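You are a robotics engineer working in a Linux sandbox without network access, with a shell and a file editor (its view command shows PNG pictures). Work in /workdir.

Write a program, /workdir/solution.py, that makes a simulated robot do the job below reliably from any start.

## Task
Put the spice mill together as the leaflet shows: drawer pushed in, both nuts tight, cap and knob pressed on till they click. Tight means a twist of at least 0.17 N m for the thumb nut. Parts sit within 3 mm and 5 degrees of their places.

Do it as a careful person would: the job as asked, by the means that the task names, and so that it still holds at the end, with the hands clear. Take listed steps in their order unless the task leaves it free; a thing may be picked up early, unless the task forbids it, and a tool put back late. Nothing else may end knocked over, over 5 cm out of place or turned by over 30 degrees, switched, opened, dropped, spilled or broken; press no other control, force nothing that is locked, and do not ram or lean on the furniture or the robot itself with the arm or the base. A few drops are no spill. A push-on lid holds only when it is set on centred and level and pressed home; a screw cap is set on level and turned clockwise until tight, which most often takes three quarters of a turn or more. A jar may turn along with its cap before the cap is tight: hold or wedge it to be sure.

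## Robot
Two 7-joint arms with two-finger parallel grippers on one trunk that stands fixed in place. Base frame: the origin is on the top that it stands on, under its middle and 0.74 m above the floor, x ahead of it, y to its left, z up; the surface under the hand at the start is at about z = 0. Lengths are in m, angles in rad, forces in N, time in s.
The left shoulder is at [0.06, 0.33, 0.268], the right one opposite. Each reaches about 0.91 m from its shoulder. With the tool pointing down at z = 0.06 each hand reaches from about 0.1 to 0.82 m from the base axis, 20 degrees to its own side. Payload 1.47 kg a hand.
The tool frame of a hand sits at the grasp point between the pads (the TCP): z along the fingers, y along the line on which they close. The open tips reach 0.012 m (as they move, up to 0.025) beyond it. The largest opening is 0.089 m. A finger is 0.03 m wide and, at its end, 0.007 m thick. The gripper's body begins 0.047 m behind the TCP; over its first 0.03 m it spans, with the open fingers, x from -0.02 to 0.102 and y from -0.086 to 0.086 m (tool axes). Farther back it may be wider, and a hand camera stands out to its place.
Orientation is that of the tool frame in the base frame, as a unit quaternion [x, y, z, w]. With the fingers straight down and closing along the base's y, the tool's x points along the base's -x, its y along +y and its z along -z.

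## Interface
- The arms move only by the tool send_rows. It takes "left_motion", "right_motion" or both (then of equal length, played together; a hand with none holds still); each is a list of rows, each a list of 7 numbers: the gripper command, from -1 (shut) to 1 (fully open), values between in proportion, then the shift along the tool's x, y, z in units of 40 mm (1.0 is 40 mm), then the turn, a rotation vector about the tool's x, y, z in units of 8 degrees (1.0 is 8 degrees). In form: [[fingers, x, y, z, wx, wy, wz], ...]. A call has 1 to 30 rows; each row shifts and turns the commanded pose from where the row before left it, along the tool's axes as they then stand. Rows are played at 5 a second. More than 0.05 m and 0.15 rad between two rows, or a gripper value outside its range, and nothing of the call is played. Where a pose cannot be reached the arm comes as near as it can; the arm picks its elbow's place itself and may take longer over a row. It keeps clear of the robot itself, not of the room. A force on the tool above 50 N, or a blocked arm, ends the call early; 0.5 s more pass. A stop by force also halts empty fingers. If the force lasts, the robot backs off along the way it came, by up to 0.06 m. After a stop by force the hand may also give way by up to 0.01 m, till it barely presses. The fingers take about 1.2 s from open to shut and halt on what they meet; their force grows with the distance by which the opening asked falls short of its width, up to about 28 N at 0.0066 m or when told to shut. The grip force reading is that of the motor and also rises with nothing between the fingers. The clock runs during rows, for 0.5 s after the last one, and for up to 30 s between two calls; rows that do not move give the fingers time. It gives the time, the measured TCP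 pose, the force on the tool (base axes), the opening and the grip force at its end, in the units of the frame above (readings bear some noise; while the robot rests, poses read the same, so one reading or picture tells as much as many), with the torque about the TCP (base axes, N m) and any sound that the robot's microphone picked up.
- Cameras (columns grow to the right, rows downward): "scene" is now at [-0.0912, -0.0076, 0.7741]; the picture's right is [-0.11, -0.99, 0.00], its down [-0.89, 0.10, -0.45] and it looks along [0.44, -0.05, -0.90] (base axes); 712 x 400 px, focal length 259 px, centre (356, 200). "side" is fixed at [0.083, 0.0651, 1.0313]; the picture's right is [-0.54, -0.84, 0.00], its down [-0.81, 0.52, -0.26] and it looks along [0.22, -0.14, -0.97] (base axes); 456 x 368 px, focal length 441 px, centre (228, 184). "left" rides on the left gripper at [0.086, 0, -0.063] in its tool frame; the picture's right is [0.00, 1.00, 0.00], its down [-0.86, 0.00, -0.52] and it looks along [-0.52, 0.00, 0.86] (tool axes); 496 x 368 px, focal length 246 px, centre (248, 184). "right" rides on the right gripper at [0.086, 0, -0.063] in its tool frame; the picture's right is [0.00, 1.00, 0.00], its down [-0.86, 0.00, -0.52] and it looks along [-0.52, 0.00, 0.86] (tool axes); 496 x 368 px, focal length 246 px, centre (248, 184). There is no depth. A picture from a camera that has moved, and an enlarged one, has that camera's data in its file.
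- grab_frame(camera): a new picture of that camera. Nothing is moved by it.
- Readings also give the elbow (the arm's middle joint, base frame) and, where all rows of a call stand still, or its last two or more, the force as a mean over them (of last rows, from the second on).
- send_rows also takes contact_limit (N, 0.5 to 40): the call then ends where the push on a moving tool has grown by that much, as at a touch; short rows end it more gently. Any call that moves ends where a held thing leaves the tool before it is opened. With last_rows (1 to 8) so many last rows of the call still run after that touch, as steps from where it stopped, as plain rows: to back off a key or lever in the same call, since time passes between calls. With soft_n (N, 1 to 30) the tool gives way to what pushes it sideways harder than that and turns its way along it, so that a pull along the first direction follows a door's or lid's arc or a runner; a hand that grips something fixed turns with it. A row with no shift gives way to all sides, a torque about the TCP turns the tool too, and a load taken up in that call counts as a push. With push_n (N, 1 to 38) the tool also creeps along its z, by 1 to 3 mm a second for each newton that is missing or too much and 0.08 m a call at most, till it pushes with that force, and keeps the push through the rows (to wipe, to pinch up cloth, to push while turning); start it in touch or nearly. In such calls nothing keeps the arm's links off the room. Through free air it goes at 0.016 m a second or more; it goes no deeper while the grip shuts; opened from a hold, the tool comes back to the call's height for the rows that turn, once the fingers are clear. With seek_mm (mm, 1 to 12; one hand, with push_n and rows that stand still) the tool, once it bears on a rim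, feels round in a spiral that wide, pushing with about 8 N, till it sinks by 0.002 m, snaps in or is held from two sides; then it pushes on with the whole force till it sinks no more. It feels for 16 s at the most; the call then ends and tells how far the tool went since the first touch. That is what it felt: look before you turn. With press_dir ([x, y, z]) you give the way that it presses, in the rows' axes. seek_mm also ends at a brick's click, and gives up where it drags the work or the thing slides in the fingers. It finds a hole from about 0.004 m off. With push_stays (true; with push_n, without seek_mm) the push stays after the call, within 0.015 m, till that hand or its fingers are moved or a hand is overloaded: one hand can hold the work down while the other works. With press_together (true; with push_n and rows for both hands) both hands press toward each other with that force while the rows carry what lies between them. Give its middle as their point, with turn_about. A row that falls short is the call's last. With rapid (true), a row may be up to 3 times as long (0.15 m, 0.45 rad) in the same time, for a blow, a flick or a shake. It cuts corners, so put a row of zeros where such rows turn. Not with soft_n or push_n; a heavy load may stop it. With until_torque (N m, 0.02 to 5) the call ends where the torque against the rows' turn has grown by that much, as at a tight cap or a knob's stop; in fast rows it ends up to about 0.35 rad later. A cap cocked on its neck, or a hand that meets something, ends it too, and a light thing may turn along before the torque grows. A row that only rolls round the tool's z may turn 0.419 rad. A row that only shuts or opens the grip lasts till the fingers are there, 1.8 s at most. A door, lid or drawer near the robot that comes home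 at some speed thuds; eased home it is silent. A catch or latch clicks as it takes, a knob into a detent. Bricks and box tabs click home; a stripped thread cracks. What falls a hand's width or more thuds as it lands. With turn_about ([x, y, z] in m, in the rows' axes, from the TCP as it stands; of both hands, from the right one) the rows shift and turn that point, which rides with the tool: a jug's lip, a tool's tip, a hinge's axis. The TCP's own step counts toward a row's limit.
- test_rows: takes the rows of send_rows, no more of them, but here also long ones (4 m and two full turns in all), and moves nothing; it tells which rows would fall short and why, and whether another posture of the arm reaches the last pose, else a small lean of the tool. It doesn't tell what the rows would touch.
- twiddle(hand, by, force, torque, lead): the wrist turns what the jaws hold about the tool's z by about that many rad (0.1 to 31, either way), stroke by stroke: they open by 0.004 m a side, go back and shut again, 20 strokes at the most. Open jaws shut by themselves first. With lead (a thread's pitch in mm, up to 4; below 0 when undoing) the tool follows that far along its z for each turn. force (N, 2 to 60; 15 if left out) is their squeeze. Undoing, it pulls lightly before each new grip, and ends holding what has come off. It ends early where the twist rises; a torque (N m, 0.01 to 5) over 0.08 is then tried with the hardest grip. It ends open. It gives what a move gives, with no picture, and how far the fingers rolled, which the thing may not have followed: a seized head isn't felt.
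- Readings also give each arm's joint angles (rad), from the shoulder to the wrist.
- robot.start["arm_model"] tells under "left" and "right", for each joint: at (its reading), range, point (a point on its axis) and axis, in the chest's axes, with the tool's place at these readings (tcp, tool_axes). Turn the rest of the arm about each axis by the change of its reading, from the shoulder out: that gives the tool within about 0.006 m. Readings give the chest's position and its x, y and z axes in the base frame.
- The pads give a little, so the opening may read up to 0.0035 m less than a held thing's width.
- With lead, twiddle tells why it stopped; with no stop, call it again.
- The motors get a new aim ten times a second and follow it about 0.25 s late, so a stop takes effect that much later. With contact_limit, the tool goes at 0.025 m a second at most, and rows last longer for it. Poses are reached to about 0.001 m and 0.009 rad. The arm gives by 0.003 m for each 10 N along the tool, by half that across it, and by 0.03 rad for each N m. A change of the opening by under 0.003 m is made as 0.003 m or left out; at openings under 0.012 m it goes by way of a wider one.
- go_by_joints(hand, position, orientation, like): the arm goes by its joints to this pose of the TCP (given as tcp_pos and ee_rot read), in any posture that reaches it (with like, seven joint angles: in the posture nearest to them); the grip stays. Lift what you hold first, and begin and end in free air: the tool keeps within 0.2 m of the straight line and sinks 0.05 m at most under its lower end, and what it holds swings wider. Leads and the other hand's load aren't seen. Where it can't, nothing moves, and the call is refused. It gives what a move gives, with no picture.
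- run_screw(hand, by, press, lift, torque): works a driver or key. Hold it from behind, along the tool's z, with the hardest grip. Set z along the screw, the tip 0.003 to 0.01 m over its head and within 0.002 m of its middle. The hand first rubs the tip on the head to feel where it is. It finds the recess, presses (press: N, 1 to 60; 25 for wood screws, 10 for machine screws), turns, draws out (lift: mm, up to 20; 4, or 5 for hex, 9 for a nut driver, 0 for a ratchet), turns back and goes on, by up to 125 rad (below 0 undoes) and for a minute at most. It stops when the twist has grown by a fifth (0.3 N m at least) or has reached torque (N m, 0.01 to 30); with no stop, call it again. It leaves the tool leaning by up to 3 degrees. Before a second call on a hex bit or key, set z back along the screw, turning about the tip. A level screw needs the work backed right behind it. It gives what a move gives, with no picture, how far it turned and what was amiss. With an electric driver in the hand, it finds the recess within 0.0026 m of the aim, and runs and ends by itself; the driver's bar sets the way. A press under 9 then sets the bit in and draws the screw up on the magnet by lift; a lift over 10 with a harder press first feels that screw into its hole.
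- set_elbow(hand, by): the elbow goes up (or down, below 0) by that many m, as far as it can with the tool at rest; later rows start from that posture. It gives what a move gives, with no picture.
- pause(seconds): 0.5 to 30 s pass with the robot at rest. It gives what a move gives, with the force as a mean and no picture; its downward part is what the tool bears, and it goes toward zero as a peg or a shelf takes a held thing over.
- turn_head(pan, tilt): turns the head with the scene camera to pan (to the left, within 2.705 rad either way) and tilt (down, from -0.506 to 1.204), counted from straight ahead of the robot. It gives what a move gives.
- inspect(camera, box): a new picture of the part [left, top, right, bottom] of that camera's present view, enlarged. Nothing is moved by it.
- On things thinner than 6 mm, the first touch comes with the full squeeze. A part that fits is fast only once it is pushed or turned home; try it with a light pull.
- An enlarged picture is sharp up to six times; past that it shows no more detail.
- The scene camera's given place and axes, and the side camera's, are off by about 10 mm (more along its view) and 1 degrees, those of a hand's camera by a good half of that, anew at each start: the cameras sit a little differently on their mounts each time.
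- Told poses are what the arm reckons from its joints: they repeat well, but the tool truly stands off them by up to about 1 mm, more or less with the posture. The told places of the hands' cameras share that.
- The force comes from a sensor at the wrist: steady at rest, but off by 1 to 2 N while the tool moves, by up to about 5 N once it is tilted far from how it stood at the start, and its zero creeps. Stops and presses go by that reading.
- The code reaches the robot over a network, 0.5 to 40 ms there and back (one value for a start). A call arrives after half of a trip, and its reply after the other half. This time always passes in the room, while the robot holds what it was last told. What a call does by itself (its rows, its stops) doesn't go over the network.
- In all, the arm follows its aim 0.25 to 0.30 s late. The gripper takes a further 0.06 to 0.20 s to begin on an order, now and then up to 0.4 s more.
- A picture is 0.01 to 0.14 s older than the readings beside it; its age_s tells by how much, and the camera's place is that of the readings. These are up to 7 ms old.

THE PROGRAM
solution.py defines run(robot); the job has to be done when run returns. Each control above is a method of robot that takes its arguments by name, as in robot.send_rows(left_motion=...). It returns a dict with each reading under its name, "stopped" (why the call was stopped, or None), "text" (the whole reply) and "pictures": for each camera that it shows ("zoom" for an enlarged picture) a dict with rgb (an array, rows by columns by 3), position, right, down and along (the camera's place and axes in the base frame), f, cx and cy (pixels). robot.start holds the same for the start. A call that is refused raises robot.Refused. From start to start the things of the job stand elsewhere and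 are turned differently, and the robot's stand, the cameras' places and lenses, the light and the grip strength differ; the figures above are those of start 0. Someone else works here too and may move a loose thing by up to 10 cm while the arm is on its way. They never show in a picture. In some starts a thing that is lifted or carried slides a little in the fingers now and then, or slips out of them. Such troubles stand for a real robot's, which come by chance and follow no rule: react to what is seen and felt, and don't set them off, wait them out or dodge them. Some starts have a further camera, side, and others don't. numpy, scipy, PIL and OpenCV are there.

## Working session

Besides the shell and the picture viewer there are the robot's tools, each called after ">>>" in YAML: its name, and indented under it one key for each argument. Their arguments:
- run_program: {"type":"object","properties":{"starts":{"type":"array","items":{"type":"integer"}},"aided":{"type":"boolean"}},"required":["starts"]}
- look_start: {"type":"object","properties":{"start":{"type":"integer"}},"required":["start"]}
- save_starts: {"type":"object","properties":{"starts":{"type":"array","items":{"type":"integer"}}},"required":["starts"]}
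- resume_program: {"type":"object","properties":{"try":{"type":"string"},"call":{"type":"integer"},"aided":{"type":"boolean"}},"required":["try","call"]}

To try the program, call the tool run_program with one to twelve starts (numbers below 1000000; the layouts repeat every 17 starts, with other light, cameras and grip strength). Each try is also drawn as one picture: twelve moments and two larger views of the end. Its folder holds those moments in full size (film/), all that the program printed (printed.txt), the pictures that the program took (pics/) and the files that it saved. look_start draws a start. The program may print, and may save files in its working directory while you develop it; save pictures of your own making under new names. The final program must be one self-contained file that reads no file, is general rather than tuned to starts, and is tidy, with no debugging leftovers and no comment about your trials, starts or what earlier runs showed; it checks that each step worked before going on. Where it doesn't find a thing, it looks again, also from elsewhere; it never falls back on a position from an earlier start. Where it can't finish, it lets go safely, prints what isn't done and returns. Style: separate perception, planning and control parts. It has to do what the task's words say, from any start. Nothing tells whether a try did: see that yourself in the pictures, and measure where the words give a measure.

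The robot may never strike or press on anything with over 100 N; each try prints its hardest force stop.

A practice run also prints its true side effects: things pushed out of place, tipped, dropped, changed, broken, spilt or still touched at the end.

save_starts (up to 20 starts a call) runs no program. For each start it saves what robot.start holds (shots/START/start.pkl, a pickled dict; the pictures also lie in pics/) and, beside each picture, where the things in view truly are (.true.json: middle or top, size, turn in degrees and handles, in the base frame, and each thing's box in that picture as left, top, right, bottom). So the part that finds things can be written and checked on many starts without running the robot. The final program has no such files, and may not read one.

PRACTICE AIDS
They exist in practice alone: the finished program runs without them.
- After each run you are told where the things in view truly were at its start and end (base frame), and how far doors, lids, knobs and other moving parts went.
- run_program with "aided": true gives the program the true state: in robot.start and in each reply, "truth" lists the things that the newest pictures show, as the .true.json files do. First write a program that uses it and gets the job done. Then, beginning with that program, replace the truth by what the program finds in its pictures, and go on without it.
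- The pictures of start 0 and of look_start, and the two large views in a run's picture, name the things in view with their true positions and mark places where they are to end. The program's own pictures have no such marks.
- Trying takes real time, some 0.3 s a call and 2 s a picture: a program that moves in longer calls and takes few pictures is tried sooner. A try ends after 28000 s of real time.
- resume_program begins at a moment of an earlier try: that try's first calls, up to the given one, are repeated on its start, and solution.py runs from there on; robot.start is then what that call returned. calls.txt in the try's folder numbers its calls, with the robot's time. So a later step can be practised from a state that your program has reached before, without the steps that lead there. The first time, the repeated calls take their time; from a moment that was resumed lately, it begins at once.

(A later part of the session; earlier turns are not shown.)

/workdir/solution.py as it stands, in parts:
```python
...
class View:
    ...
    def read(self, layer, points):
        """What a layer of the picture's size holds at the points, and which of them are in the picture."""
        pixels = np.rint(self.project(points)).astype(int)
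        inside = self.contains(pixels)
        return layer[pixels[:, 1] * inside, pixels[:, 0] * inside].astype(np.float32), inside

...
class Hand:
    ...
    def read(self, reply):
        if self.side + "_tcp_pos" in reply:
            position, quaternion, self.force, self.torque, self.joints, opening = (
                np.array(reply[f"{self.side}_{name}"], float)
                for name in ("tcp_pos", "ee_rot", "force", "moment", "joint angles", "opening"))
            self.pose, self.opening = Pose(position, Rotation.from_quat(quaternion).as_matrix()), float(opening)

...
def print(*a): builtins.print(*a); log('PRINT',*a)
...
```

```bash
cd /workdir && cat src/b_models.py src/c_views.py
```

```text
# ======================================================================================
# Shapes of the things on the table, in mm. Each stands on z = 0 as it does in the mill.
# ======================================================================================
GREEN, BRASS, RED, BEECH, STEEL, WALNUT, PINE, BOARD, PAPER, ROBOT, TABLE = range(11)
BOARD_TOP, CASE_TOP = 12 * MM, 78 * MM


def case_mesh():
    stud = [(0, 77.9), (2.9, 77.9), (2.9, 90.2), (2.1, 91), (0, 91)]
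    return Mesh(block((-80, 80), (-50, 50), (0, 3), GREEN),
                block((-89.6, 89.6), (-59.8, 59.8), (3, 8.9), GREEN),
                block((-82.4, -41.4), (-54.8, 54.8), (10, 68.5), WALNUT),
                block((41.4, 82.4), (-54.8, 54.8), (10, 68.5), WALNUT),
                block((-41.4, 41.4), (-54.8, -46), (48.5, 68.5), WALNUT),
                block((-41.4, 41.4), (46, 54.8), (10, 68.5), WALNUT),
                block((-30, 30), (-55.3, -54.8), (53.8, 64), BRASS),
                squared(cylinder(99, 68.5, 77.9, GREEN, bore=21.35), 99, 87.9, 58.9),
                lathe([(3.9, 51), (13.45, 51), (13.45, 58.2), (4.7, 58.2), (3.9, 57.2)], BRASS),
                *(lathe(stud, STEEL, (x, 0, 0), sides=12) for x in (-74, 74)))


def drawer_mesh():
    side = [(34.8, 0), (40, 0), (40, 88), (36, 96), (34.8, 96)]
    knob = [(0, 0), (3.3, 0), (3.3, 11), (7.1, 11.5), (10.1, 14.5), (10.1, 18.7), (7.1, 22), (0, 22.7)]
    return Mesh(block((-46.5, 46.5), (-7.6, 0), (0, 42), WALNUT),
                prism(side, 0, 33.6, PINE), prism([(-x, y) for x, y in side[::-1]], 0, 33.6, PINE),
                block((-34.8, 34.8), (90.8, 96), (0, 33.6), PINE),
                block((-34.8, 34.8), (0, 90.8), (0, 4.4), PINE),
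                lathe(knob, BRASS, (0, -7.6, 21), -EY, sides=20))


def spindle_mesh():
    body = [(0, 0), (2.5, 0), (3.7, 2), (3.7, 7.4), (17, 7.4), (8.9, 25), (5, 25), (5, 87), (0, 87)]
    return Mesh(lathe(body, STEEL, sides=24), block((-3.5, 3.5), (-3.5, 3.5), (87, 99), STEEL),
                lathe([(0, 99), (3, 99), (3, 108), (2.2, 109), (0, 109)], STEEL, sides=12))


def ring_mesh():
    return Mesh(lathe([(17.5, 0), (20.35, 0), (20.35, 15.8), (27.5, 15.8), (27.5, 24.8), (14.6, 24.8),
                       (12.7, 17)], STEEL))


def hopper_mesh():
    halves = [solid for s in (-1, 1) for solid in (
        block((s * 31, s * 68), (-10.9, 10.9), (0, 5.25), GREEN),
        cylinder(12.6, 0, 5.3, GREEN, (s * 74, 0, 0), bore=3.4, sides=20),
        block((-4.2, 4.2), (s * 10, s * 33), (34, 38.5), GREEN))]
    foot = [(29, 0), (33.8, 0), (33.8, 15.4), (23, 17), (15.9, 17), (15.9, 11), (29, 11)]
    return Mesh(lathe(foot, GREEN), lathe([(15.9, 17), (21, 17), (38.2, 39.8), (34.7, 39.8)], BRASS),
                cylinder(11.3, 34, 51.5, GREEN, bore=5.3, sides=24), *halves)


def nut_mesh():
    return Mesh(lathe([(0, 12), (3.6, 12), (3.6, 0), (7.85, 0), (7.85, 10.2), (11.7, 10.2), (11.7, 21),
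                       (10.5, 22), (0, 22)], BRASS, sides=24))


def wheel_mesh():
    return Mesh(cylinder(16.4, 0, 8, BRASS, bore=6))


def crank_mesh():
    return Mesh(squared(cylinder(11, 0, 11.8, GREEN, bore=1), 1, 3.6, 3.6),
                prism([(7, -6.8), (79, -4.9), (79, 4.9), (7, 6.8)], 0, 5.2, GREEN),
                cylinder(8.9, 0, 5.8, GREEN, (82, 0, 0), sides=24),
                lathe([(0, 5.8), (4, 5.8), (4, 24.5), (3.2, 25.5), (0, 25.5)], STEEL, (82, 0, 0), sides=16))


def cap_mesh():
    return Mesh(lathe([(0, 11), (3.3, 11), (3.6, 0), (10, 0), (10, 16), (0, 16)], RED))


def knob_mesh():
    return Mesh(lathe([(0, 18), (4.2, 18), (4.2, 0), (9.9, 0), (9.9, 19.8), (14.85, 25.2), (14.85, 34.3),
                       (13.3, 37.9), (7, 40), (0, 40)], BEECH))


def board_mesh():
    return Mesh(prism(rounded((-329.3, 329.3), (-139.6, 139.6), 11.5), 1.8, 11.9, BOARD))


def rest_mesh():
    """The wooden rest that is fixed to the board."""
    return Mesh(cylinder(20, 0, 9.7, BEECH, bore=4.4))


def leaflet_mesh():
    """The sheet on its stand, from the middle of its lower edge."""
    points, faces, materials = prism([(0, 2.8), (5.3, 0), (193, 0), (139.4, 265)], -210, 210, PAPER)
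    return Mesh((points[:, [2, 0, 1]], faces, materials))


# The robot's own parts.
WIDEST = 0.0887


def tip_reach(opening):
    """How far the finger tips stand beyond the TCP: they swing on links."""
    link, pivot = 55 * MM, 9 * MM
    return np.sqrt(link ** 2 - (opening / 2 - pivot) ** 2) - 30 * MM


def finger_boxes(opening):
    """Pads, plates and backs of the fingers in the tool's frame, as ranges of x, y and z."""
    y, tip = opening / 2 / MM, tip_reach(opening) / MM
    return [box for s in (-1, 1) for box in (
        ((-14.7, 14.7), (s * y, s * (y + 2)), (tip - 38.4, tip - 1.2)),
        ((-15.6, 15.6), (s * (y + 2), s * (y + 7)), (tip - 40.4, tip - 0.1)),
        ((-7.5, 7.5), (s * (y + 7), s * (y + 13.9)), (tip - 40.4, tip - 10)))]


def finger_mesh(opening):
    plates = [prism(rounded(xs, zs, 2.9), -max(ys), -min(ys), ROBOT) for xs, ys, zs in finger_boxes(opening)]
    mesh = Mesh(*((points @ turn(np.pi / 2 * EX).T, *rest) for points, *rest in plates))
    mesh.creases[:] = False
    return mesh


def mast_mesh():
    return Mesh(cylinder(49, 0, 46, ROBOT, sides=12), block((-90, 58), (-32, 32), (46, 108), ROBOT),
                cylinder(19, 0, 420, ROBOT, (-3, 0, 105), axis=(-0.16, 0, 1), sides=8))


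def pedestal_mesh():
    return Mesh(cylinder(64, 0, 10, ROBOT, sides=16), cylinder(47, 10, 200, ROBOT, sides=12))


class Kind:
    """A kind of thing. Its lump is the ball (middle and radius in mm) that shows best from afar.

    A kind with a floor stands level at that height; the others may lie in any way.
    """

    def __init__(self, name, mesh, lump, radius, is_round=False, floor=None):
        self.name, self.mesh, self.is_round, self.floor, self.tips = name, mesh, is_round, floor, floor is None
        self.lump, self.radius = np.array(lump) * MM, radius * MM


CUTTING_BOARD = Kind("board", board_mesh(), (0, 0, 12), 140, floor=0)
REST = Kind("rest", rest_mesh(), (0, 0, 8), 20, is_round=True, floor=BOARD_TOP)
LEAFLET = Kind("leaflet", leaflet_mesh(), (0, 70, 132), 140, floor=0)
CASE = Kind("case", case_mesh(), (0, 0, 70), 60, floor=BOARD_TOP)
DRAWER = Kind("drawer", drawer_mesh(), (0, 44, 20), 42)
SPINDLE = Kind("spindle", spindle_mesh(), (0, 0, 15), 14, is_round=True)
RING = Kind("burr ring", ring_mesh(), (0, 0, 16), 24, is_round=True)
HOPPER = Kind("hopper", hopper_mesh(), (0, 0, 28), 34)
NUT = Kind("thumb nut", nut_mesh(), (0, 0, 14), 11, is_round=True)
WHEEL = Kind("setting wheel", wheel_mesh(), (0, 0, 4), 15, is_round=True)
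CRANK = Kind("crank", crank_mesh(), (0, 0, 6), 11)
CAP = Kind("cap", cap_mesh(), (0, 0, 8), 10, is_round=True)
KNOB = Kind("knob", knob_mesh(), (0, 0, 28), 14, is_round=True)


class Thing:
    """A mesh at a pose."""

    def __init__(self, mesh, pose, kind=None):
        self.mesh, self.pose, self.kind = mesh, pose, kind

    @classmethod
    def of(cls, kind, pose):
        return cls(kind.mesh, pose, kind)

    @property
    def middle(self):
        return self.pose(self.mesh.middle)

    @property
    def corners(self):
        return self.pose(self.mesh.corners)

    @property
    def cloud(self):
        return self.pose(self.mesh.cloud)


def met_behind(eye, points, things):
    """For the rays from the eye to the points: how far behind them a thing is met, and its material."""
    rays = units(points - eye)
    lengths, materials = np.full(len(rays), np.inf), np.full(len(rays), -1)
    for thing in things:
        met, material = thing.mesh.cast(thing.pose.local(eye), rays @ thing.pose.R)
        materials[met < lengths] = material[met < lengths]
        lengths = np.minimum(lengths, met)
    return lengths - np.linalg.norm(points - eye, axis=1), materials


def ground(points, things, inset=0.0):
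    """The height of what bears loose things under each point; what is within the inset of an edge is not borne."""
    height = np.zeros(np.shape(points)[:-1])
    for thing in things:
        if thing.kind in (CUTTING_BOARD, REST, CASE):
            x, y = np.moveaxis((points[..., :2] - thing.pose.p[:2]) @ thing.pose.R[:2, :2], -1, 0)
            half_x, half_y, top = thing.mesh.corners.max(0) - [inset, inset, 0]
            over = np.hypot(x, y) < half_x if thing.kind.is_round else (abs(x) < half_x) & (abs(y) < half_y)
            height = np.maximum(height, over * (thing.kind.floor + min(top, CASE_TOP)))
    return height


class Seat:
    """The place of a part in the case's frame, and the way by which it comes in from free air; in mm.

    A part that has to be pushed, turned or pressed home is first set on short of its place.
    """

    def __init__(self, kind, place, way, short=(0, 0, 0), yaws=(0.0,)):
        self.kind, self.place, self.way, self.short = kind, *(np.array(v) * MM for v in (place, way, short))
        self.yaws = np.arange(24) * 15 * DEG if kind.is_round else yaws


# In the leaflet's order.
SEATS = [Seat(DRAWER, (0, -54.7, 9.5), (0, -108, 1.5), (0, -45, 1.5)),
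         Seat(SPINDLE, (0, 0, 51), (0, 0, 35)),
         Seat(RING, (0, 0, 62), (0, 0, 106)),
         Seat(HOPPER, (0, 0, 78), (0, 0, 90), yaws=(0.0, np.pi)),
         Seat(NUT, (-74, 0, 83.7), (0, 0, 16), (0, 0, 6.6)),
         Seat(NUT, (74, 0, 83.7), (0, 0, 16), (0, 0, 6.6)),
         Seat(WHEEL, (0, 0, 129.5), (0, 0, 38)),
         Seat(CRANK, (0, 0, 137.5), (0, 0, 30)),
         Seat(CAP, (0, 0, 149.5), (0, 0, 18), (0, 0, 2.3)),
         Seat(KNOB, (82, 0, 143.3), (0, 0, 28), (0, 0, 3.5))]
CRANK_PIN, SPINDLE_SQUARE = np.array([82, 0, 5.8]) * MM, np.array([0, 0, 93]) * MM
DRAWER_KNOB, DRAWER_KNOB_WIDTH, SILL = np.array([0, -24.3, 21]) * MM, 20 * MM, np.array([0, -59.8, 9]) * MM


class Scene:
    """Where everything is believed to be."""

    def __init__(self):
        self.fixed = [Thing(mast_mesh(), Pose())] + [Thing(pedestal_mesh(), Pose((0.06, y, 0))) for y in (0.33, -0.33)]
        self.mill, self.loose = [], []

    @property
    def case(self):
        return self.mill[0]

    @property
    def things(self):
        return self.fixed + self.mill + self.loose

    def without(self, *things):
        return [thing for thing in self.things if thing not in things]

    def first(self, kind):
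        return next(thing for thing in self.things if thing.kind is kind)

    def missing(self):
        """The kinds of the parts that are not accounted for."""
        return list((Counter(seat.kind for seat in SEATS) - Counter(thing.kind for thing in self.things)).elements())

    def on_spindle(self, pose):
        """The pose, shifted sideways to the head of the spindle."""
        return pose.shifted((self.first(SPINDLE).pose(SPINDLE_SQUARE) - pose.p) * [1, 1, 0])

    def place_of(self, seat):
        """Where a part belongs, as the part that takes it stands now."""
        if seat.kind is KNOB:
            return self.first(CRANK).pose * Pose(CRANK_PIN)
        pose = self.case.pose * Pose(seat.place)
        return self.on_spindle(pose) if seat.kind in (WHEEL, CRANK, CAP) else pose

    def whole_mill(self, but=None):
        """The case with the parts on it, as one thing."""
        solids = [(self.case.pose.local(t.pose(t.mesh.points)), t.mesh.faces, t.mesh.materials)
                  for t in self.mill if t is not but or t is self.case]
        kind = Kind("mill", Mesh(*solids), CASE.lump / MM, CASE.radius / MM, floor=CASE.floor)
        kind.mesh.samples = 300 + sum(thing.mesh.samples for thing in self.mill[:5])
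        return Thing.of(kind, self.case.pose)

    def move_mill(self, pose):
        motion = level(pose.p, pose.yaw) * level(self.case.pose.p, self.case.pose.yaw).inverse()
        for thing in self.mill:
            thing.pose = motion * thing.pose
# ======================================================================================
# Perception: pictures, and fitting shapes to their edges
# ======================================================================================
class Camera:
    """What is known of one camera: how it sits off its told place, and its colour cast."""

    def __init__(self, shift, lean):
        self.doubt = np.repeat([shift, lean], 3)
        self.correction, self.expected, self.covariance = np.zeros(6), np.zeros(6), np.diag(self.doubt ** 2)
        self.cast = np.ones(3, np.float32)


class View:
    """A picture with its camera, and the parts of the robot that may stand in it."""

    def __init__(self, camera, told, focal, centre, rgb, body):
        self.camera, self.told, self.focal, self.centre = camera, told, focal, centre
        self.rgb, self.body = rgb, body

    @classmethod
    def of(cls, camera, tiles, body):
        """One view from rows of enlarged pictures that adjoin."""
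        rgb, first = np.vstack([np.hstack([tile["rgb"] for tile in row]) for row in tiles]), tiles[0][0]
        told = Pose(first["position"], orthonormal(np.array([first[k] for k in ("right", "down", "along")]).T))
        return cls(camera, told, float(first["f"]), np.array([first["cx"], first["cy"]]) - 0.5, rgb, body)

    @property
    def pose(self):
        return self.told * Pose().stepped(self.camera.correction)

    def project(self, points):
        seen = self.pose.local(points)
        return seen[..., :2] / np.maximum(seen[..., 2:], 1e-3) * self.focal + self.centre

    def contains(self, pixels, border=0):
        size = np.array(self.rgb.shape[1::-1])
        return ((pixels >= border) & (pixels <= size - 1 - border)).all(-1)

    def pixel_at(self, point):
        return max(self.pose.local(point)[2], 0.02) / self.focal

    def around(self, points, margin, pixel):
        """The part of this view that shows the points, with pixels no finer than asked; or None."""
        corners = self.project((np.reshape(points, (-1, 1, 3)) + CUBE * margin * 0.7).reshape(-1, 3))
        size = np.array(self.rgb.shape[1::-1])
        low, high = (np.clip(c, 0, size).astype(int) for c in (corners.min(0), corners.max(0)))
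        scale = min(1.0, self.pixel_at(np.reshape(points, (-1, 3)).mean(0)) / pixel)
        if (high - low).min() * scale < 12:
            return None
        rgb = self.rgb[low[1]:high[1], low[0]:high[0]].astype(np.float32)
        rgb = cv2.resize(rgb, None, fx=scale, fy=scale, interpolation=cv2.INTER_AREA)
        return View(self.camera, self.told, self.focal * scale, (self.centre - low + 0.5) * scale - 0.5, rgb, self.body)

    def tones(self):
        """The picture in a scale that makes edges alike in light and shade."""
        return cv2.GaussianBlur(np.sqrt(self.rgb.astype(np.float32) / 255), (0, 0), 0.8)

    def edges(self):
        """The strength of the edge at each pixel, and the direction across it."""
        gx, gy = (cv2.Sobel(self.tones, -1, *order, scale=1 / 8) for order in ((1, 0), (0, 1)))
        xx, xy, yy = dots(gx, gx), dots(gx, gy), dots(gy, gy)
        return np.clip((np.sqrt(xx + yy) - 0.006) / 0.02, 0, 1), np.arctan2(2 * xy, xx - yy) / 2

    def near_edge(self):
        return cv2.dilate((self.edges()[0] > 0.5).astype(np.uint8), np.ones((5, 5)))

    def read(self, layer, points):
        """What a layer of the picture's size holds at the points, and which of them are in the picture."""
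        pixels = np.rint(self.project(points)).astype(int)
        inside = self.contains(pixels)
        return layer[pixels[:, 1] * inside, pixels[:, 0] * inside].astype(np.float32), inside

    def meets(self, points, things):
        return met_behind(self.pose.p, points, [*things, *self.body])

    def shows(self, points, things):
        return self.contains(self.project(points), 3) & (self.meets(points, things)[0] > -1.5 * MM)

    def nearest_edges(self, points, tangents, reach):
        """Offsets in pixels to the edges next to the points, their strength, and pixels per metre of shift."""
        pixels, pose = self.project(points), self.pose
        along = self.project(points + 0.01 * tangents) - pixels
        along /= np.linalg.norm(along, axis=1, keepdims=True) + 1e-12
        across = along[:, ::-1] * [-1, 1]
        steps = np.arange(-reach - 2, reach + 3)
        line = pixels[:, None] + across[:, None] * steps[:, None]
        profile = sum(cv2.remap(self.tones, (line + along[:, None] * aside).astype(np.float32), None,
                                cv2.INTER_LINEAR, borderMode=cv2.BORDER_REPLICATE) for aside in (-1.5, 0, 1.5)) / 3
        slope = np.linalg.norm(profile[:, 2:] - profile[:, :-2], axis=2) / 2
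        peaks = (slope[:, 1:-1] >= slope[:, :-2]) & (slope[:, 1:-1] > slope[:, 2:])
        merit = peaks * np.minimum(slope[:, 1:-1], 0.04) * np.exp(-0.5 * (steps[2:-2] / (0.6 * reach)) ** 2)
        best, rows = merit.argmax(1), np.arange(len(points))
        a, b, c = (slope[rows, best + k] for k in range(3))
        offsets = steps[2:-2][best] + np.clip(0.5 * (a - c) / np.minimum(a - 2 * b + c, -1e-9), -0.5, 0.5)
        strength = np.clip((b - 0.005) / 0.015, 0, 1) * (merit.max(1) > 0)
        seen = pose.local(points)
        rates = np.c_[across, -dots(across, seen[:, :2]) / seen[:, 2]] * self.focal / seen[:, 2:]
        return offsets, strength, rates @ pose.R.T


def edge_evidence(view, thing, others, reach):
    """The thing's edges that a view shows: places, lengths, and what nearest_edges tells of them."""
    points, tangents, lengths = thing.mesh.outline(thing.pose.local(view.pose.p), thing.mesh.samples)
    points, tangents = thing.pose(points), tangents @ thing.pose.R.T
    shown = view.shows(points, others)
    if not shown.any():
        return None
    return points[shown], lengths[shown], *view.nearest_edges(points[shown], tangents[shown], reach)


def edge_equations(view, thing, others, reach, shake):
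    """Normal equations for the step of the thing's pose that brings its edges onto those in the view."""
    evidence = edge_evidence(view, thing, others, reach)
    if evidence is None:
        return np.zeros((6, 6)), np.zeros(6)
    points, lengths, offsets, strength, rates = evidence
    spread = max(0.35 * reach, 0.2 * MM / view.pixel_at(thing.middle))
    weights = strength * lengths / (6 * MM) / (1 + (offsets / spread) ** 2) ** 2 / spread ** 2
    jacobian = np.c_[rates, cross(points - thing.pose.p, rates)]
    H, b = jacobian.T @ (jacobian * weights[:, None]), jacobian.T @ (weights * offsets)
    softened = np.linalg.inv(np.eye(6) + H @ (shake if np.ndim(shake) else np.diag(np.repeat([shake, 2 * shake], 3) ** 2)))
    return softened @ H, softened @ b


def stages(doubt):
    """Pixel sizes and reaches that close in on edges which are off by up to the doubt."""
    pixels = [p * MM for p in (4, 2, 1, 0.5) if p * MM < doubt / 2]
    return [(pixel, (5, 4, 3)) for pixel in pixels] + [(0.25 * MM, (4, 3, 3, 2))]


def adjust(sightings, others, doubt, cameras=()):
    """Move things, and the given cameras on their mounts, till the edges agree with the views.

    A sighting is a thing, its views, the doubts of its pose (six numbers or a covariance) and how far
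    the cameras may shake against it. Returns the covariance of the first thing's pose.
    """
    expected = [thing.pose for thing, *_ in sightings]
    doubts = [sighting[2] for sighting in sightings] + [camera.covariance for camera in cameras]
    prior = block_diag(*(np.linalg.inv(d if np.ndim(d) == 2 else np.diag(np.square(d))) for d in doubts))
    slots = np.eye(len(prior)).reshape(-1, 6, len(prior))
    for pixel, reaches in stages(doubt):
        crops = [[view.around(thing.corners, 10 * pixel + 2 * MM, pixel) for view in views]
                 for thing, views, *_ in sightings]
        for reach in reaches:
            moved = [pose.step_to(thing.pose) for pose, (thing, *_) in zip(expected, sightings)]
            H, b = prior.copy(), -prior @ np.concatenate(moved + [c.correction - c.expected for c in cameras])
            for k, (thing, _, _, shake) in enumerate(sightings):
                for view in filter(None, crops[k]):
                    h, g = edge_equations(view, thing, [t for t in others if t is not thing], reach, shake)
                    slot = slots[k]
                    if view.camera in cameras:
                        R, arm = view.pose.R, thing.pose.p - view.pose.p
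                        carried = np.block([[R, cross(R.T, arm).T], [np.zeros((3, 3)), R]])
                        slot = slot - carried @ slots[len(sightings) + cameras.index(view.camera)]
                    H, b = H + slot.T @ h @ slot, b + slot.T @ g
            steps = np.linalg.solve(H, b).reshape(-1, 6)
            for (thing, *_), step in zip(sightings, steps):
                thing.pose = thing.pose.stepped(step)
            for camera, step in zip(cameras, steps[len(sightings):]):
                camera.correction = camera.correction + step
    covariances = slots @ np.linalg.inv(H) @ slots.transpose(0, 2, 1)
    for camera, covariance in zip(cameras, covariances[len(sightings):]):
        camera.expected, camera.covariance = camera.correction, covariance
    return covariances[0]


def agreement(thing, views, others, pixel=0.5 * MM):
    """The share of the thing's visible edges that the views bear out, and the length of these edges."""
    found = total = 0.0
    for view in filter(None, (v.around(thing.corners, 6 * MM, pixel) for v in views)):
        evidence = edge_evidence(view, thing, [t for t in others if t is not thing], 3)
        if evidence:
            _, lengths, offsets, strength, _ = evidence
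            found += lengths @ (strength * np.exp(-0.5 * (offsets / 1.2) ** 2))
            total += lengths.sum()
    return found / max(total, 1e-9), total
```

```bash
cd /workdir && cat src/d_finding.py src/e_survey.py
```

```text
# ======================================================================================
# Perception: finding things by their colours and edges
# ======================================================================================
# Each material from shade to gleam, and how widely its red and its yellow tint spread.
PALETTE = {
    GREEN: ((0.04, 0.04), [(8, 13, 7), (33, 43, 34), (63, 78, 68), (91, 106, 95), (128, 138, 131), (165, 168, 165)]),
    BRASS: ((0.06, 0.30), [(46, 21, 0), (87, 54, 4), (141, 102, 12), (185, 145, 35), (236, 205, 75), (255, 250, 170)]),
    RED: ((0.25, 0.10), [(51, 6, 2), (95, 12, 6), (155, 45, 38), (185, 72, 64), (215, 110, 100)]),
    BEECH: ((0.05, 0.12), [(50, 19, 3), (85, 43, 12), (130, 77, 35), (162, 105, 64), (188, 130, 88), (215, 155, 115)]),
    STEEL: ((0.04, 0.05), [(26, 21, 14), (51, 44, 35), (77, 71, 63), (105, 101, 98), (140, 137, 136), (230, 230, 230)]),
    WALNUT: ((0.11, 0.14), [(4, 2, 1), (24, 9, 2), (48, 22, 7), (63, 33, 12), (82, 48, 22)]),
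    PINE: ((0.04, 0.10), [(43, 22, 3), (70, 45, 14), (94, 68, 31), (120, 90, 49), (160, 128, 85), (204, 173, 128)]),
    BOARD: ((0.02, 0.03), [(45, 35, 21), (80, 66, 47), (112, 96, 75), (145, 126, 101), (205, 181, 149)]),
    PAPER: ((0.03, 0.04), [(125, 123, 113), (190, 188, 178), (255, 255, 250)]),
    ROBOT: ((0.05, 0.06), [(12, 11, 11), (45, 42, 44), (75, 70, 74)]),
    TABLE: ((0.06, 0.08), [(25, 12, 5), (61, 35, 17), (80, 53, 32), (104, 76, 56), (126, 99, 81), (151, 127, 112)]),
}
BOARD_TINT = np.array([1.152, 1.0, 0.798])
COLOUR_LOW, COLOUR_STEP, COLOUR_BINS = np.array([-0.7, -0.5, 2.3]), np.array([0.025, 0.025, 0.14]), (100, 110, 26)
DIRECTIONS = 8
EYES = np.array([heading(2.399963 * k) * np.sqrt(1 - z * z) + z * EZ
                 for k, z in enumerate(np.linspace(-0.998, 0.998, 400))])
TABLE_X, TABLE_Y = (-0.08, 0.70), (-0.62, 0.62)


def colour_bins(rgb):
    r, g, b = np.moveaxis(np.log(np.maximum(rgb, 0) + 10), -1, 0)
    bins = np.rint((np.stack([r - g, g - b, g], -1) - COLOUR_LOW) / COLOUR_STEP).astype(int)
    return np.ravel_multi_index(np.moveaxis(bins, -1, 0), COLOUR_BINS, mode="clip")


@functools.cache
def colour_table():
    """For each colour and material a vote, from -1 (some other material) to 1 (this one)."""
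    likely = []
    for spread, shades in PALETTE.values():
        path = np.vstack([np.linspace(a, b, 20) for a, b in zip(shades, shades[1:])])
        counts = np.bincount(colour_bins(path), minlength=np.prod(COLOUR_BINS)).reshape(COLOUR_BINS) / len(path)
        blur = np.r_[spread, 0.22] / COLOUR_STEP
        likely.append((gaussian_filter(counts, blur) + 0.2 * gaussian_filter(counts, blur + [3, 4, 1])).ravel())
    likely = np.array(likely, np.float32).T
    common = likely * [1 if m in (TABLE, BOARD) else 0 if m in (PAPER, ROBOT) else 0.25 for m in PALETTE]
    rivals = np.stack([np.delete(common, m, 1).max(1) for m in PALETTE], 1)
    return np.clip(np.log((likely + 1e-6) / (rivals + 1e-6)) / 2, -1, 1).astype(np.float32)


def colour_votes(view, rgb):
    return colour_table()[colour_bins(rgb / view.camera.cast)]


def explains(behind, material):
    """Whether a known thing's material accounts for a vote for the other material."""
    return (behind == material) | (behind == PAPER) | (behind == ROBOT) & np.isin(material, (STEEL, GREEN, PAPER))


def balance_colours(views, board, others):
    """Learn each camera's colour cast from the board."""
    points = board.pose(board.mesh.patches(EZ, 600)[0])
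    for camera in {view.camera for view in views}:
        seen = np.vstack([view.read(view.rgb, points[view.shows(points, others)])[0]
                          for view in views if view.camera is camera])
        if len(seen) > 50:
            camera.cast = (np.median((seen + 1) / (seen[:, 1:2] + 1), 0) / BOARD_TINT).astype(np.float32)


class Clues:
    """A piece of a view as layers: edges by their direction, then the votes for each material."""

    def __init__(self, view, others, slack):
        self.view = view
        strength, angle = view.edges()
        edges = strength[..., None] * np.cos(angle[..., None] - np.arange(DIRECTIONS) * np.pi / DIRECTIONS) ** 6
        if slack:
            edges = cv2.GaussianBlur(cv2.dilate(edges, np.ones((2 * slack + 1,) * 2)), (0, 0), slack)
        votes = colour_votes(view, cv2.GaussianBlur(view.rgb, (0, 0), 0.6))
        height, width = angle.shape
        v, u = np.mgrid[1:height + 2:3, 1:width + 2:3].reshape(2, -1)
        ahead = np.c_[(np.c_[u, v] - view.centre) / view.focal, np.ones(len(u))]
        behind, material = view.meets(view.pose(ahead), others)
        depth = 1 + behind / np.linalg.norm(ahead, axis=1)
        cell = np.arange(height)[:, None] // 3 * len(set(u)) + np.arange(width) // 3
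        explained = explains(material[cell, None], np.arange(len(PALETTE)))
        layers = np.dstack([edges - 0.35, np.where(explained, np.minimum(votes, 0), votes)])
        self.layers = np.pad(layers.astype(np.float32), ((1, 1), (1, 1), (0, 0)))
        self.depth = np.pad(depth[cell], 1).astype(np.float32)

    def sketch(self, thing, count):
        return sketch(thing.kind, thing.pose.local(self.view.pose.p), count)[None]

    def score(self, kind, turns, lumps, rows=None):
        """How well the thing is borne out, for each turn (first index) and each place of its lump."""
        view, centre = self.view, lumps.mean(1)
        if rows is None:
            toward = np.einsum("mi,mij->mj", view.pose.p - centre, turns)
            rows = np.array([template(kind, k) for k in (toward @ EYES.T).argmax(1)])
        points = rows[..., :3] @ turns.transpose(0, 2, 1) + centre[:, None]
        pixels = view.project(points)
        along = view.project(points + rows[..., 3:6] @ turns.transpose(0, 2, 1)) - pixels
        direction = np.rint(np.arctan2(along[..., 0], -along[..., 1]) * DIRECTIONS / np.pi) % DIRECTIONS
        layer = np.where(rows[..., 6] < 0, direction, rows[..., 6] + DIRECTIONS).astype(np.int32)
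        shifts = (view.project(lumps) - view.project(centre)[:, None]).astype(np.float32)
        height, width, count = self.layers.shape
        u, v = (np.clip(((pixels[:, None, :, k] + 1.5).astype(np.float32) + shifts[:, :, None, k]).astype(np.int32),
                        0, size - 1) for k, size in enumerate((width, height)))
        cell = v * width + u
        shown = self.depth.take(cell) > (view.pose.local(points)[:, None, :, 2] - 0.3 * kind.radius).astype(np.float32)
        return (self.layers.take(cell * count + layer[:, None]) * shown @ rows[..., 7:])[..., 0]


def sketch(kind, eye, count):
    """What the eye should see of a thing, as rows of: a point from its lump, a tangent, a material, a weight.

    Edges have the material -1. Just outside the outline, the colour that lies inside it counts against the thing.
    """
    face, materials, areas = kind.mesh.patches(eye, count)
    edge, tangents, lengths = kind.mesh.outline(eye, 2 * count)
    aside = cross(tangents, edge - eye)
    sides = (edge + np.multiply.outer([1, -1], units(aside)) * 0.12 * kind.radius)[:, ::2]
    met = kind.mesh.cast(eye, units(sides - eye).reshape(-1, 3))[1].reshape(2, -1)
    rim = (met < 0).sum(0) == 1
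    found = np.vstack([np.c_[face, 0 * face, materials, areas / kind.radius],
                       np.c_[edge, 0.1 * tangents, -np.ones(len(edge)), lengths],
                       *(np.c_[side, 0 * side, met.max(0), np.where(here < 0, -0.6, 0.6) * lengths[::2]][rim]
                         for side, here in zip(sides, met))])[:4 * count]
    rows = np.zeros((4 * count, 8), np.float32)
    rows[:len(found)] = (found - np.r_[kind.lump, np.zeros(5)]) / np.r_[np.ones(7), kind.radius]
    return rows


@functools.cache
def template(kind, eye):
    """A sparse sketch of a thing as one of the EYES sees it."""
    return sketch(kind, kind.lump + EYES[eye] * (0.3 + 2 * kind.radius), 48)


@functools.cache
def turns_of(kind, widest):
    """The ways in which a thing may lie, tilted by up to the widest angle."""
    step = max(0.3 * kind.radius / np.linalg.norm(kind.mesh.points - kind.lump, axis=1).max(), 6 * DEG)
    spins = [0] if kind.is_round else np.linspace(0, 2 * np.pi, int(2 * np.pi / step), endpoint=False)
    lean = np.pi / 2 / np.ceil(np.pi / 2 / step) if kind.is_round else 18 * DEG
    return np.array([turn(tilt * heading(way)) @ turn(spin * EZ)
                     for tilt in np.arange(0, widest + 0.01, lean)
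                     for way in np.linspace(0, 2 * np.pi, int(2 * np.pi * np.sin(tilt) / lean + 1), endpoint=False)
                     for spin in spins], np.float32)


def likely_spots(kind, views, others, count, xs=TABLE_X, ys=TABLE_Y):
    """Places where the views show the colours of the thing's lump, the best first."""
    def smooth(values, width=2):
        return gaussian_filter(values.reshape(cells.shape[:2]), width, mode="constant").ravel()

    step = kind.radius / 3.5
    cells = np.stack(np.meshgrid(np.arange(*xs, step), np.arange(*ys, step), [0.0], indexing="ij"), -1)[:, :, 0]
    cells[..., 2] = (ground(cells, others) if kind.tips else kind.floor) + kind.lump[2]
    points, total = cells.reshape(-1, 3), 0
    materials = np.unique(kind.mesh.materials[np.linalg.norm(kind.mesh.points[kind.mesh.faces].mean(1) - kind.lump,
                                                             axis=1) < 2 * kind.radius])
    for view in views:
        rgb, inside = view.read(view.rgb, points)
        votes = np.maximum(colour_votes(view, rgb)[:, materials].max(1), -0.3) * inside
        lit = np.flatnonzero(votes > 0)
        behind, material = view.meets(points[lit], others)
        votes[lit[(behind < 0) | explains(material[:, None], materials).any(1)]] = 0
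        edged = view.read(view.near_edge, points)[0] if kind.tips else np.ones(len(points))
        total = total + (smooth(votes) - 0.8 * smooth(np.maximum(votes, 0), 7)) * np.minimum(smooth(edged) / 0.3, 1)
    spots = []
    while len(spots) < count and total.max() > 0:
        spots.append(points[total.argmax()])
        total[np.linalg.norm(points[:, :2] - spots[-1][:2], axis=1) < 1.1 * kind.radius] = 0
    return spots


def clues_about(points, margin, pixel, views, others, slack):
    return [Clues(piece, others, slack) for view in views if (piece := view.around(points, margin, pixel))]


def guesses_at(kind, spot, turns, views, others, count):
    """The poses about a spot that the views bear out best, each with its score; no two alike."""
    reach = np.linalg.norm(kind.mesh.points - kind.lump, axis=1).max()
    clues = clues_about(spot, 1.3 * (reach + 0.6 * kind.radius), kind.radius / 13, views, others, 1)
    shifts = np.array([(x, y, 0) for x in range(-3, 4) for y in range(-3, 4)]) * 0.2 * kind.radius
    feet = kind.mesh.cloud[np.linspace(0, len(kind.mesh.cloud) - 1, 120).astype(int)] - kind.lump
    best = []
    for some in np.array_split(turns, len(turns) // 100 + 1):
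        lumps = np.tile(spot * [1, 1, 0] + shifts, (len(some), 1, 1))
        points = lumps[:, :, None] + (feet @ some.transpose(0, 2, 1))[:, None]
        lumps[..., 2] = (ground(points, others) - points[..., 2]).max(2) if kind.tips else kind.floor + kind.lump[2]
        scores = sum((clue.score(kind, some, lumps) for clue in clues), np.zeros(lumps.shape[:2]))
        best += [(score.max(), Pose(lump[score.argmax()] - R @ kind.lump, R))
                 for score, lump, R in zip(scores, lumps, some)]
    guesses, axes = [], slice(2 if kind.is_round else 0, 3)
    for score, pose in sorted(best, key=lambda guess: -guess[0]):
        if all(dots(pose.R.T[axes], other.R.T[axes]).min() < np.cos(35 * DEG) for _, other in guesses):
            guesses.append((score, pose))
            if len(guesses) == count:
                break
    return guesses


def climb(sightings, pivot, doubt, rounds=7, tries=400):
    """The motion about the pivot, within the doubt, after which things agree best with their clues."""
    sketches = [(thing, clue, clue.sketch(thing, 80)) for thing, clues in sightings for clue in clues]
    random, middle, spread = np.random.default_rng(0), np.zeros(6), np.eye(6)
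    for _ in range(rounds):
        draws = random.multivariate_normal(middle, spread, tries)
        shifts, turns = (draws * doubt)[:, :3], Rotation.from_rotvec((draws * doubt)[:, 3:]).as_matrix()
        scores = -0.02 * dots(draws, draws)
        for thing, clue, rows in sketches:
            lumps = pivot + shifts + turns @ (thing.pose(thing.kind.lump) - pivot)
            scores += clue.score(thing.kind, turns @ thing.pose.R, lumps[:, None], rows)[:, 0]
        best = draws[np.argsort(-scores)[:tries // 16]]
        middle, spread = best.mean(0), 1.5 * np.cov(best.T)
    return Pose(pivot).stepped(middle * doubt) * Pose(-pivot)


def aim_camera(view, landmarks, others):
    """Correct a camera roughly, so that its view shows the landmarks where they are."""
    corners = np.vstack([thing.corners for thing in landmarks])
    radius = min(thing.kind.radius for thing in landmarks)
    for pixel, share in ((radius / 10, 1.0), (radius / 25, 0.5)):
        clues = clues_about(corners, 12 * pixel, pixel, [view], others, 1)
        motion = climb([(thing, clues) for thing in landmarks], view.pose.p, view.camera.doubt * share, tries=800)
        view.camera.correction = Pose().step_to(view.told.inverse() * motion.inverse() * view.pose)


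def level_doubt(shift, angle):
    """Doubts of a pose that stays level on its ground."""
    return np.array([shift, shift, 1e-5, 1e-5, 1e-5, angle])


def merit(thing, views, others):
    """The score of a fitted thing, less what it floats over or sinks into the ground."""
    kind, points = thing.kind, thing.cloud
    clues = clues_about(thing.corners, 0.3 * kind.radius, kind.radius / 30, views, others, 0)
    score = sum(clue.score(kind, thing.pose.R[None], thing.pose(kind.lump)[None, None], clue.sketch(thing, 500))[0, 0]
                for clue in clues)
    gap = abs(np.percentile(points[:, 2] - ground(points, others), 1)) if kind.tips else 0
    return score - max(gap / MM - 2, 0) * 0.3 * len(clues)


def clashes(thing, others):
    """Whether the thing's lump lies where some other thing is."""
    lump = thing.pose(thing.kind.lump)
    return any(np.linalg.norm(other.mesh.cloud - other.pose.local(lump), axis=1).min() < 0.25 * thing.kind.radius
               for other in others if other.kind and other.kind.tips)


def settle(thing, views, others):
    """Set a fitted thing exactly level on the ground if it is nearly so, or the views bear that out as well."""
    kind, up = thing.kind, np.sign(thing.pose.R[2, 2]) * EZ
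    if abs(thing.pose.R[2, 2]) > np.cos(15 * DEG):
        flat = Thing.of(kind, thing.pose.turned(turn_vector(turn_between(thing.pose.R[:, 2], up)), thing.middle))
        flat.pose = flat.pose.raised((ground(flat.cloud, others, 2 * MM) - flat.cloud[:, 2]).max())
        adjust([(flat, views, level_doubt(2 * MM, 0.05), 0.5 * MM)], others, 2 * MM)
        is_near = np.linalg.norm(flat.corners - thing.corners, axis=1).max() < 3.5 * MM
        if is_near or agreement(flat, views, others)[0] > agreement(thing, views, others)[0] - 0.03:
            thing.pose = flat.pose
    if kind.is_round:
        thing.pose = thing.pose * level((0, 0, 0), azimuth(thing.pose.R[2]))


def find(kind, spots, turns, views, others, count=6):
    """Fitted things of a kind at the spots, with their merit, the best first."""
    guesses = [guess for spot in spots for guess in guesses_at(kind, spot, turns, views, others, 4)]
    found = []
    for _, pose in sorted(guesses, key=lambda guess: -guess[0])[:count]:
        thing = Thing.of(kind, pose)
        doubt = np.repeat([0.3 * kind.radius, 0.2], 3) if kind.tips else level_doubt(0.4 * kind.radius, 0.1)
        if not kind.tips:
            clues = clues_about(thing.corners, kind.radius, kind.radius / 20, views, others, 1)
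            thing.pose = climb([(thing, clues)], thing.middle, doubt) * pose
        adjust([(thing, views, doubt, 0.5 * MM)], others, 0.25 * kind.radius)
        if not clashes(thing, others):
            found.append((merit(thing, views, others), thing))
    return sorted(found, key=lambda entry: -entry[0])
# ======================================================================================
# Perception: the cameras' places, and the things of the job
# ======================================================================================
SEARCH_ORDER = [HOPPER, DRAWER, RING, CRANK, SPINDLE, WHEEL, NUT, CAP, KNOB]
FIXED = [1e-6] * 6
PADS = 17 * MM * EZ  # about where the pads bear, in the tool's frame


def calibrate_on_fingers(camera, sightings):
    """Correct a hand's camera by pairs of its fingers and a view of them. Returns how well they then agree."""
    before, tries = dict(vars(camera)), []
    for fingers, view in [*sightings, (None, None)]:
        vars(camera).update(before)
        if fingers:
            aim_camera(view, [fingers], [])
        adjust([(f, [v], FIXED, 0.05 * MM) for f, v in sightings], [], 2 * MM if fingers else 6 * MM, [camera])
        tries.append((np.mean([agreement(f, [v], [], 0.25 * MM)[0] for f, v in sightings]), dict(vars(camera))))
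        if tries[-1][0] > 0.8:
            break
    share, state = max(tries, key=lambda entry: entry[0])
    vars(camera).update(state)
    return share


def find_level(kind, views, others, spots=None, turns=None):
    """The best fit of a thing that stands level, or None."""
    spots = likely_spots(kind, views, others, 3) if spots is None else spots
    found = find(kind, spots, turns_of(kind, 0) if turns is None else turns, views, others, 4)
    return found[0][1] if found and agreement(found[0][1], views, others, kind.radius / 40)[0] > 0.3 else None


def find_surroundings(board, views, others):
    """The rest on the board, and the leaflet, which faces the robot from behind the board."""
    rest = find_level(REST, views, others, board.pose(np.array([(-160, 60, 20), (160, -60, 20)]) * MM))
    spots = likely_spots(LEAFLET, views, others, 2, (board.pose.p[0], 0.8), (-0.35, 0.35))
    facing = np.array([turn(yaw * DEG * EZ) for yaw in range(-120, -59, 10)])
    return rest, find_level(LEAFLET, views, others, spots, facing)


def face_case(case, views, others):
    """Turn the fitted case round if its front is on the other side."""
    case.pose = max((case.pose.turned(angle * EZ) for angle in (0, np.pi)),
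                    key=lambda pose: merit(Thing.of(case.kind, pose), views, others))


def part_turns(kind, thorough):
    return turns_of(kind, np.pi / 2 if kind is WHEEL else np.pi if kind.is_round or thorough else 0.4)


def find_part(kind, views, others, thorough=False, barred=()):
    """The best fit of a loose part anywhere on the table, or None."""
    spots = [spot for spot in likely_spots(kind, views, others, 12 if thorough else 5)
             if all(norm((spot - other.pose(kind.lump))[:2]) > kind.radius for other in barred if other.kind is kind)]
    found = find(kind, spots, part_turns(kind, thorough), views, others, 12 if thorough else 6)
    if not found:
        return None
    settle(found[0][1], views, others)
    return found[0][1]


def unevenness(view, face):
    """How much the middle of a flat round face, which lies in the xy plane of a pose, stands out from its rim."""
    ring = np.array([heading(angle) for angle in np.arange(16) * np.pi / 8])
    middle, rim = (view.read(view.tones, face(np.vstack([ring * radius * MM for radius in radii])))[0].sum(1)
                   for radii in ((1, 2, 3), (5.5, 6.5)))
    return float(np.sqrt(np.mean((middle / np.median(rim) - 1) ** 2)))


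def face_cap(cap, views, others):
    """Turn the fitted cap end for end if its hole is at the other end."""
    vote = 0.0
    for view, (height, sense) in itertools.product(views, ((0, -1), (16 * MM, 1))):
        face = cap.pose * Pose(height * EZ)
        frontal = sense * unit(view.pose.p - face.p) @ face.R[:, 2]
        if frontal > 0.15 and view.shows(face.p[None], others)[0]:
            vote += sense * frontal * np.clip(np.log(unevenness(view, face) / 0.07 + 1e-3), -1, 1)
    if vote > 0:
        cap.pose = cap.pose.turned(np.pi * cap.pose.R[:, 0], cap.middle)


def doubt_about(thing, point, shifts, angles):
    """The covariance of a pose that is in doubt by shifts, and by turns about a point."""
    lever = np.eye(6)
    lever[:3, 3:] = cross(np.eye(3), thing.pose.p - point).T
    return lever @ np.diag(np.square(np.r_[shifts, angles])) @ lever.T


def jog(thing, views, others, doubt, shake):
    """Mend a poor fit, whose edges may have caught on their neighbours, by fits from poses scattered about it."""
    random, share = np.random.default_rng(0), agreement(thing, views, others)[0]
    for step in random.multivariate_normal(np.zeros(6), doubt, 30):
        if share > 0.68:
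            break
        trial = Thing.of(thing.kind, thing.pose.stepped(step))
        adjust([(trial, views, doubt, shake)], others, 3 * MM)
        if (found := agreement(trial, views, others)[0]) > share + 2 * MM / thing.mesh.radius:
            thing.pose, share = trial.pose, found
    return share


def fitted_by_colour(thing, views, others):
    """A thing like the given one, fitted after a search about it in which its colours count too."""
    clues = clues_about(thing.corners, 15 * MM, max(0.5 * MM, thing.kind.radius / 42), views, others, 1)
    doubt = np.repeat([3 * MM, 0.08], 3)
    rival = Thing.of(thing.kind, climb([(thing, clues)], thing.middle, doubt, 9, 600) * thing.pose)
    adjust([(rival, views, doubt, 0.5 * MM)], others, 2 * MM)
    return rival


def refit_part(thing, views, others):
    """Fit a loose part anew to close views of its spot, also as it would lie otherwise. Returns the agreement."""
    kind = thing.kind
    adjust([(thing, views, np.repeat([4 * MM, 0.2], 3), 0.5 * MM)], others, 4 * MM)
    share = agreement(thing, views, others)[0]
    is_perched = share > 0.5 and thing.middle[2] > BOARD_TOP + CASE_TOP
    if not is_perched:
        jog(thing, views, others, doubt_about(thing, thing.middle, [2.5 * MM] * 3, [0.05] * 3), 0.5 * MM)
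        rivals = [(merit(rival, views, others), rival) for rival in (thing, fitted_by_colour(thing, views, others))]
        if kind.is_round or share < 0.6:
            rivals += find(kind, [thing.pose(kind.lump)], part_turns(kind, share < 0.35), views, others, 4)
        thing.pose = max(rivals, key=lambda entry: entry[0])[1].pose
        share = agreement(thing, views, others)[0]
        settle(thing, views, others)
        thing.pose = thing.pose.raised(max(0, np.percentile(ground(thing.cloud, others, 3 * MM) - thing.cloud[:, 2], 99)))
    if kind is CAP:
        face_cap(thing, views, others)
    return max(share, agreement(thing, views, others)[0])


def slid_poses(thing, tool, view, others, count):
    """Poses to which a held part may have slid and swung between the pads, those that a view bears out best."""
    clues = clues_about(thing.corners, 20 * MM, 0.5 * MM, [view], others, 1)
    slides = np.arange(-12, 13, 1.5) * MM
    steps = np.array(list(itertools.product(slides, slides, np.arange(-6, 7) * 0.05)))
    turns = Rotation.from_rotvec(steps[:, 2:] * tool.R[:, 1]).as_matrix()
    pads = tool(PADS) + steps[:, :2] @ tool.R.T[::2]
    lumps = pads + turns @ (thing.pose(thing.kind.lump) - tool(PADS))
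    scores = sum((clue.score(thing.kind, turns @ thing.pose.R, lumps[:, None], clue.sketch(thing, 120))[:, 0]
                  for clue in clues), np.zeros(len(steps)))
    for _ in range(count):
        best = scores.argmax()
        scores[(abs(steps - steps[best]) < [2 * MM, 2 * MM, 0.07]).all(1)] = -np.inf
        yield Pose(pads[best], turns[best]) * Pose(-tool(PADS)) * thing.pose


def refit_load(thing, tool, view, others):
    """Fit a held part: as it was gripped, as it has sunk between the pads, or swung there. Returns the agreement."""
    sight = np.r_[thing.middle - view.pose.p, 0, 0, 0] * 0.3 * MM / thing.mesh.radius
    shake = np.outer(sight, sight) + doubt_about(thing, thing.middle, [0.2 * MM] * 3, [0.15 * MM / thing.mesh.radius] * 3)
    down = unit(tool.R[2, 1] * tool.R[:, 1] - EZ)

    def doubt(pose, shift, angle):
        axes, sinking = block_diag(tool.R, tool.R), np.r_[1.5 * MM * down, 0, 0, 0]
        in_tool = doubt_about(Thing(thing.mesh, tool.inverse() * pose), PADS, [shift, 0.6 * MM, shift], [angle] * 3)
        return axes @ in_tool @ axes.T + np.outer(sinking, sinking)

    def fitted(pose, shift, angle, handicap):
        trial = Thing.of(thing.kind, pose)
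        adjust([(trial, [view], doubt(pose, shift, angle), shake)], others, 3 * MM)
        return agreement(trial, [view], others, 0.3 * MM)[0] - handicap, trial.pose

    sunk = [thing.pose.shifted(by * MM * down) for by in (2.5, 5, 7.5, 10)]
    swung = [thing.pose.turned(by * DEG * tool.R[:, 1], tool(PADS)) for by in (-15, -10, -5, 5, 10, 15)]
    tries = [fitted(thing.pose, 0.6 * MM, 0.02, 0)] + [fitted(pose, 0.6 * MM, 0.02, 0.05) for pose in sunk]
    tries += [fitted(pose, 0.6 * MM, 0.03, 2.5 * MM / thing.mesh.radius) for pose in swung]
    if max(share for share, _ in tries) < 0.45:
        tries += [fitted(pose, 1.2 * MM, 0.04, 0.15) for pose in [thing.pose, *slid_poses(thing, tool, view, others, 6)]]
    thing.pose = max(tries, key=lambda entry: entry[0])[1]
    return jog(thing, [view], others, doubt(thing.pose, 2 * MM, 0.05), shake)


def refit_drawer(drawer, case, views, others):
    """Fit the drawer as it may lie in the case: at any depth, and level or with its front sunk over the sill."""
    guesses = [Thing.of(DRAWER, case.pose * Pose(SEATS[0].place - out * MM * EY).turned(sunk * DEG * EX, SILL))
               for out in range(0, 60, 3) for sunk in (0, 5, 10) if sunk < out / 3 + 1]
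    guesses = sorted(guesses, key=lambda guess: -agreement(guess, views, others, 2 * MM)[0])[:6]
    for guess in guesses:
        adjust([(guess, views, doubt_about(guess, case.pose(SILL), [2 * MM] * 3, [0.04] * 3), 0.15 * MM)], others, 5 * MM)
    drawer.pose = max(guesses, key=lambda guess: agreement(guess, views, others)[0]).pose


def refit_mill(mill, views, others):
    """Fit the whole mill: as it stood, or as it has been shoved. Returns the agreement."""
    tries = []
    for shift, angle in ((0.8 * MM, 0.004), (4 * MM, 0.04)):
        trial = Thing.of(mill.kind, mill.pose)
        adjust([(trial, views, level_doubt(shift, angle), 0.3 * MM)], others, 2.5 * shift)
        tries.append((agreement(trial, views, others)[0] - 0.13 * len(tries), trial.pose))
    share, mill.pose = max(tries, key=lambda entry: entry[0])
    return share


def steady(view, landmark, others):
    """Take out of one view what its camera is off by just there, so that it shows a landmark where that is."""
    view.told, view.camera = view.pose, Camera(0.7 * MM, 0.002)
    adjust([(landmark, [view], FIXED, 0.05 * MM)], others, 2 * MM, [view.camera])
```

```bash
cd /workdir && cat dev/build.py; python3 dev/build.py final; awk 'length>120{print FILENAME":"FNR": "length}' src/*.py; python3 - <<'E'
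import ast,re
s=open('/workdir/solution.py').read(); t=ast.parse(s)
names=[]
for n in ast.walk(t):
    if isinstance(n,(ast.FunctionDef,ast.ClassDef)): names.append(n.name)
for n in t.body:
    if isinstance(n,ast.Assign):
        for x in n.targets: names+= [y.id for y in ast.walk(x) if isinstance(y,ast.Name)]
for n in names:
    if len(re.findall(r'\b'+n+r'\b',s))<2: print('unused',n)
for n in ast.walk(t):
    if isinstance(n,ast.FunctionDef):
        body=ast.unparse(ast.Module(n.body,[]))
        for a in n.args.args:
            if a.arg not in('self','cls') and not re.search(r'\b'+a.arg+r'\b',body): print('unused arg',n.name,a.arg)
        st={x.id for x in ast.walk(n) if isinstance(x,ast.Name) and isinstance(x.ctx,ast.Store)}; ld={x.id for x in ast.walk(n) if isinstance(x,ast.Name) and isinstance(x.ctx,ast.Load)}
        if st-ld-{'_'}: print('unused var',n.name,st-ld)
at={x.attr for x in ast.walk(t) if isinstance(x,ast.Attribute) and isinstance(x.ctx,ast.Store)}-{x.attr for x in ast.walk(t) if isinstance(x,ast.Attribute) and isinstance(x.ctx,ast.Load)}
print(at)
E
grep -n "\.toward\|\.tips" solution.py | wc -l; grep -n "\.toward(" solution.py
```

```text
"""build.py [final] [key=value ...] [+extra.py]"""
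import glob,sys
src='\n\n\n'.join('\n'.join(l for l in open(f).read().rstrip('\n').split('\n') if not l.endswith('# DEV')) for f in sorted(glob.glob('/workdir/src/*.py')))+'\n'
if 'final' not in sys.argv:
    src='import os\nos.environ["OPENBLAS_NUM_THREADS"]="1"\n'+src+'CONFIG='+repr(dict(a.split('=',1) for a in sys.argv[1:] if '=' in a))+'\n'+open('/workdir/dev/hooks.py').read()+''.join(open('/workdir/dev/'+a[1:]).read() for a in sys.argv if a[0]=='+')
compile(src,'solution.py','exec'); open('/workdir/solution.py','w').write(src); print(src.count('\n'),'lines')
2831 lines
src/c_views.py:123: 123
src/e_survey.py:124: 122
src/e_survey.py:149: 122
src/e_survey.py:167: 121
src/e_survey.py:178: 122
src/k_kinematics.py:86: 127
src/k_kinematics.py:87: 123
src/n_planner.py:174: 126
src/n_planner.py:223: 122
src/n_planner.py:229: 124
src/n_planner.py:263: 137
src/n_planner.py:337: 123
src/n_planner.py:415: 126
src/n_planner.py:423: 123
src/n_planner.py:463: 125
src/o_control.py:174: 121
src/q_lookout.py:130: 124
src/r_job.py:82: 124
src/r_job.py:175: 126
src/r_job.py:176: 128
src/r_job.py:208: 121
src/r_job.py:264: 124
unused __mul__
unused __call__
set()
8
```

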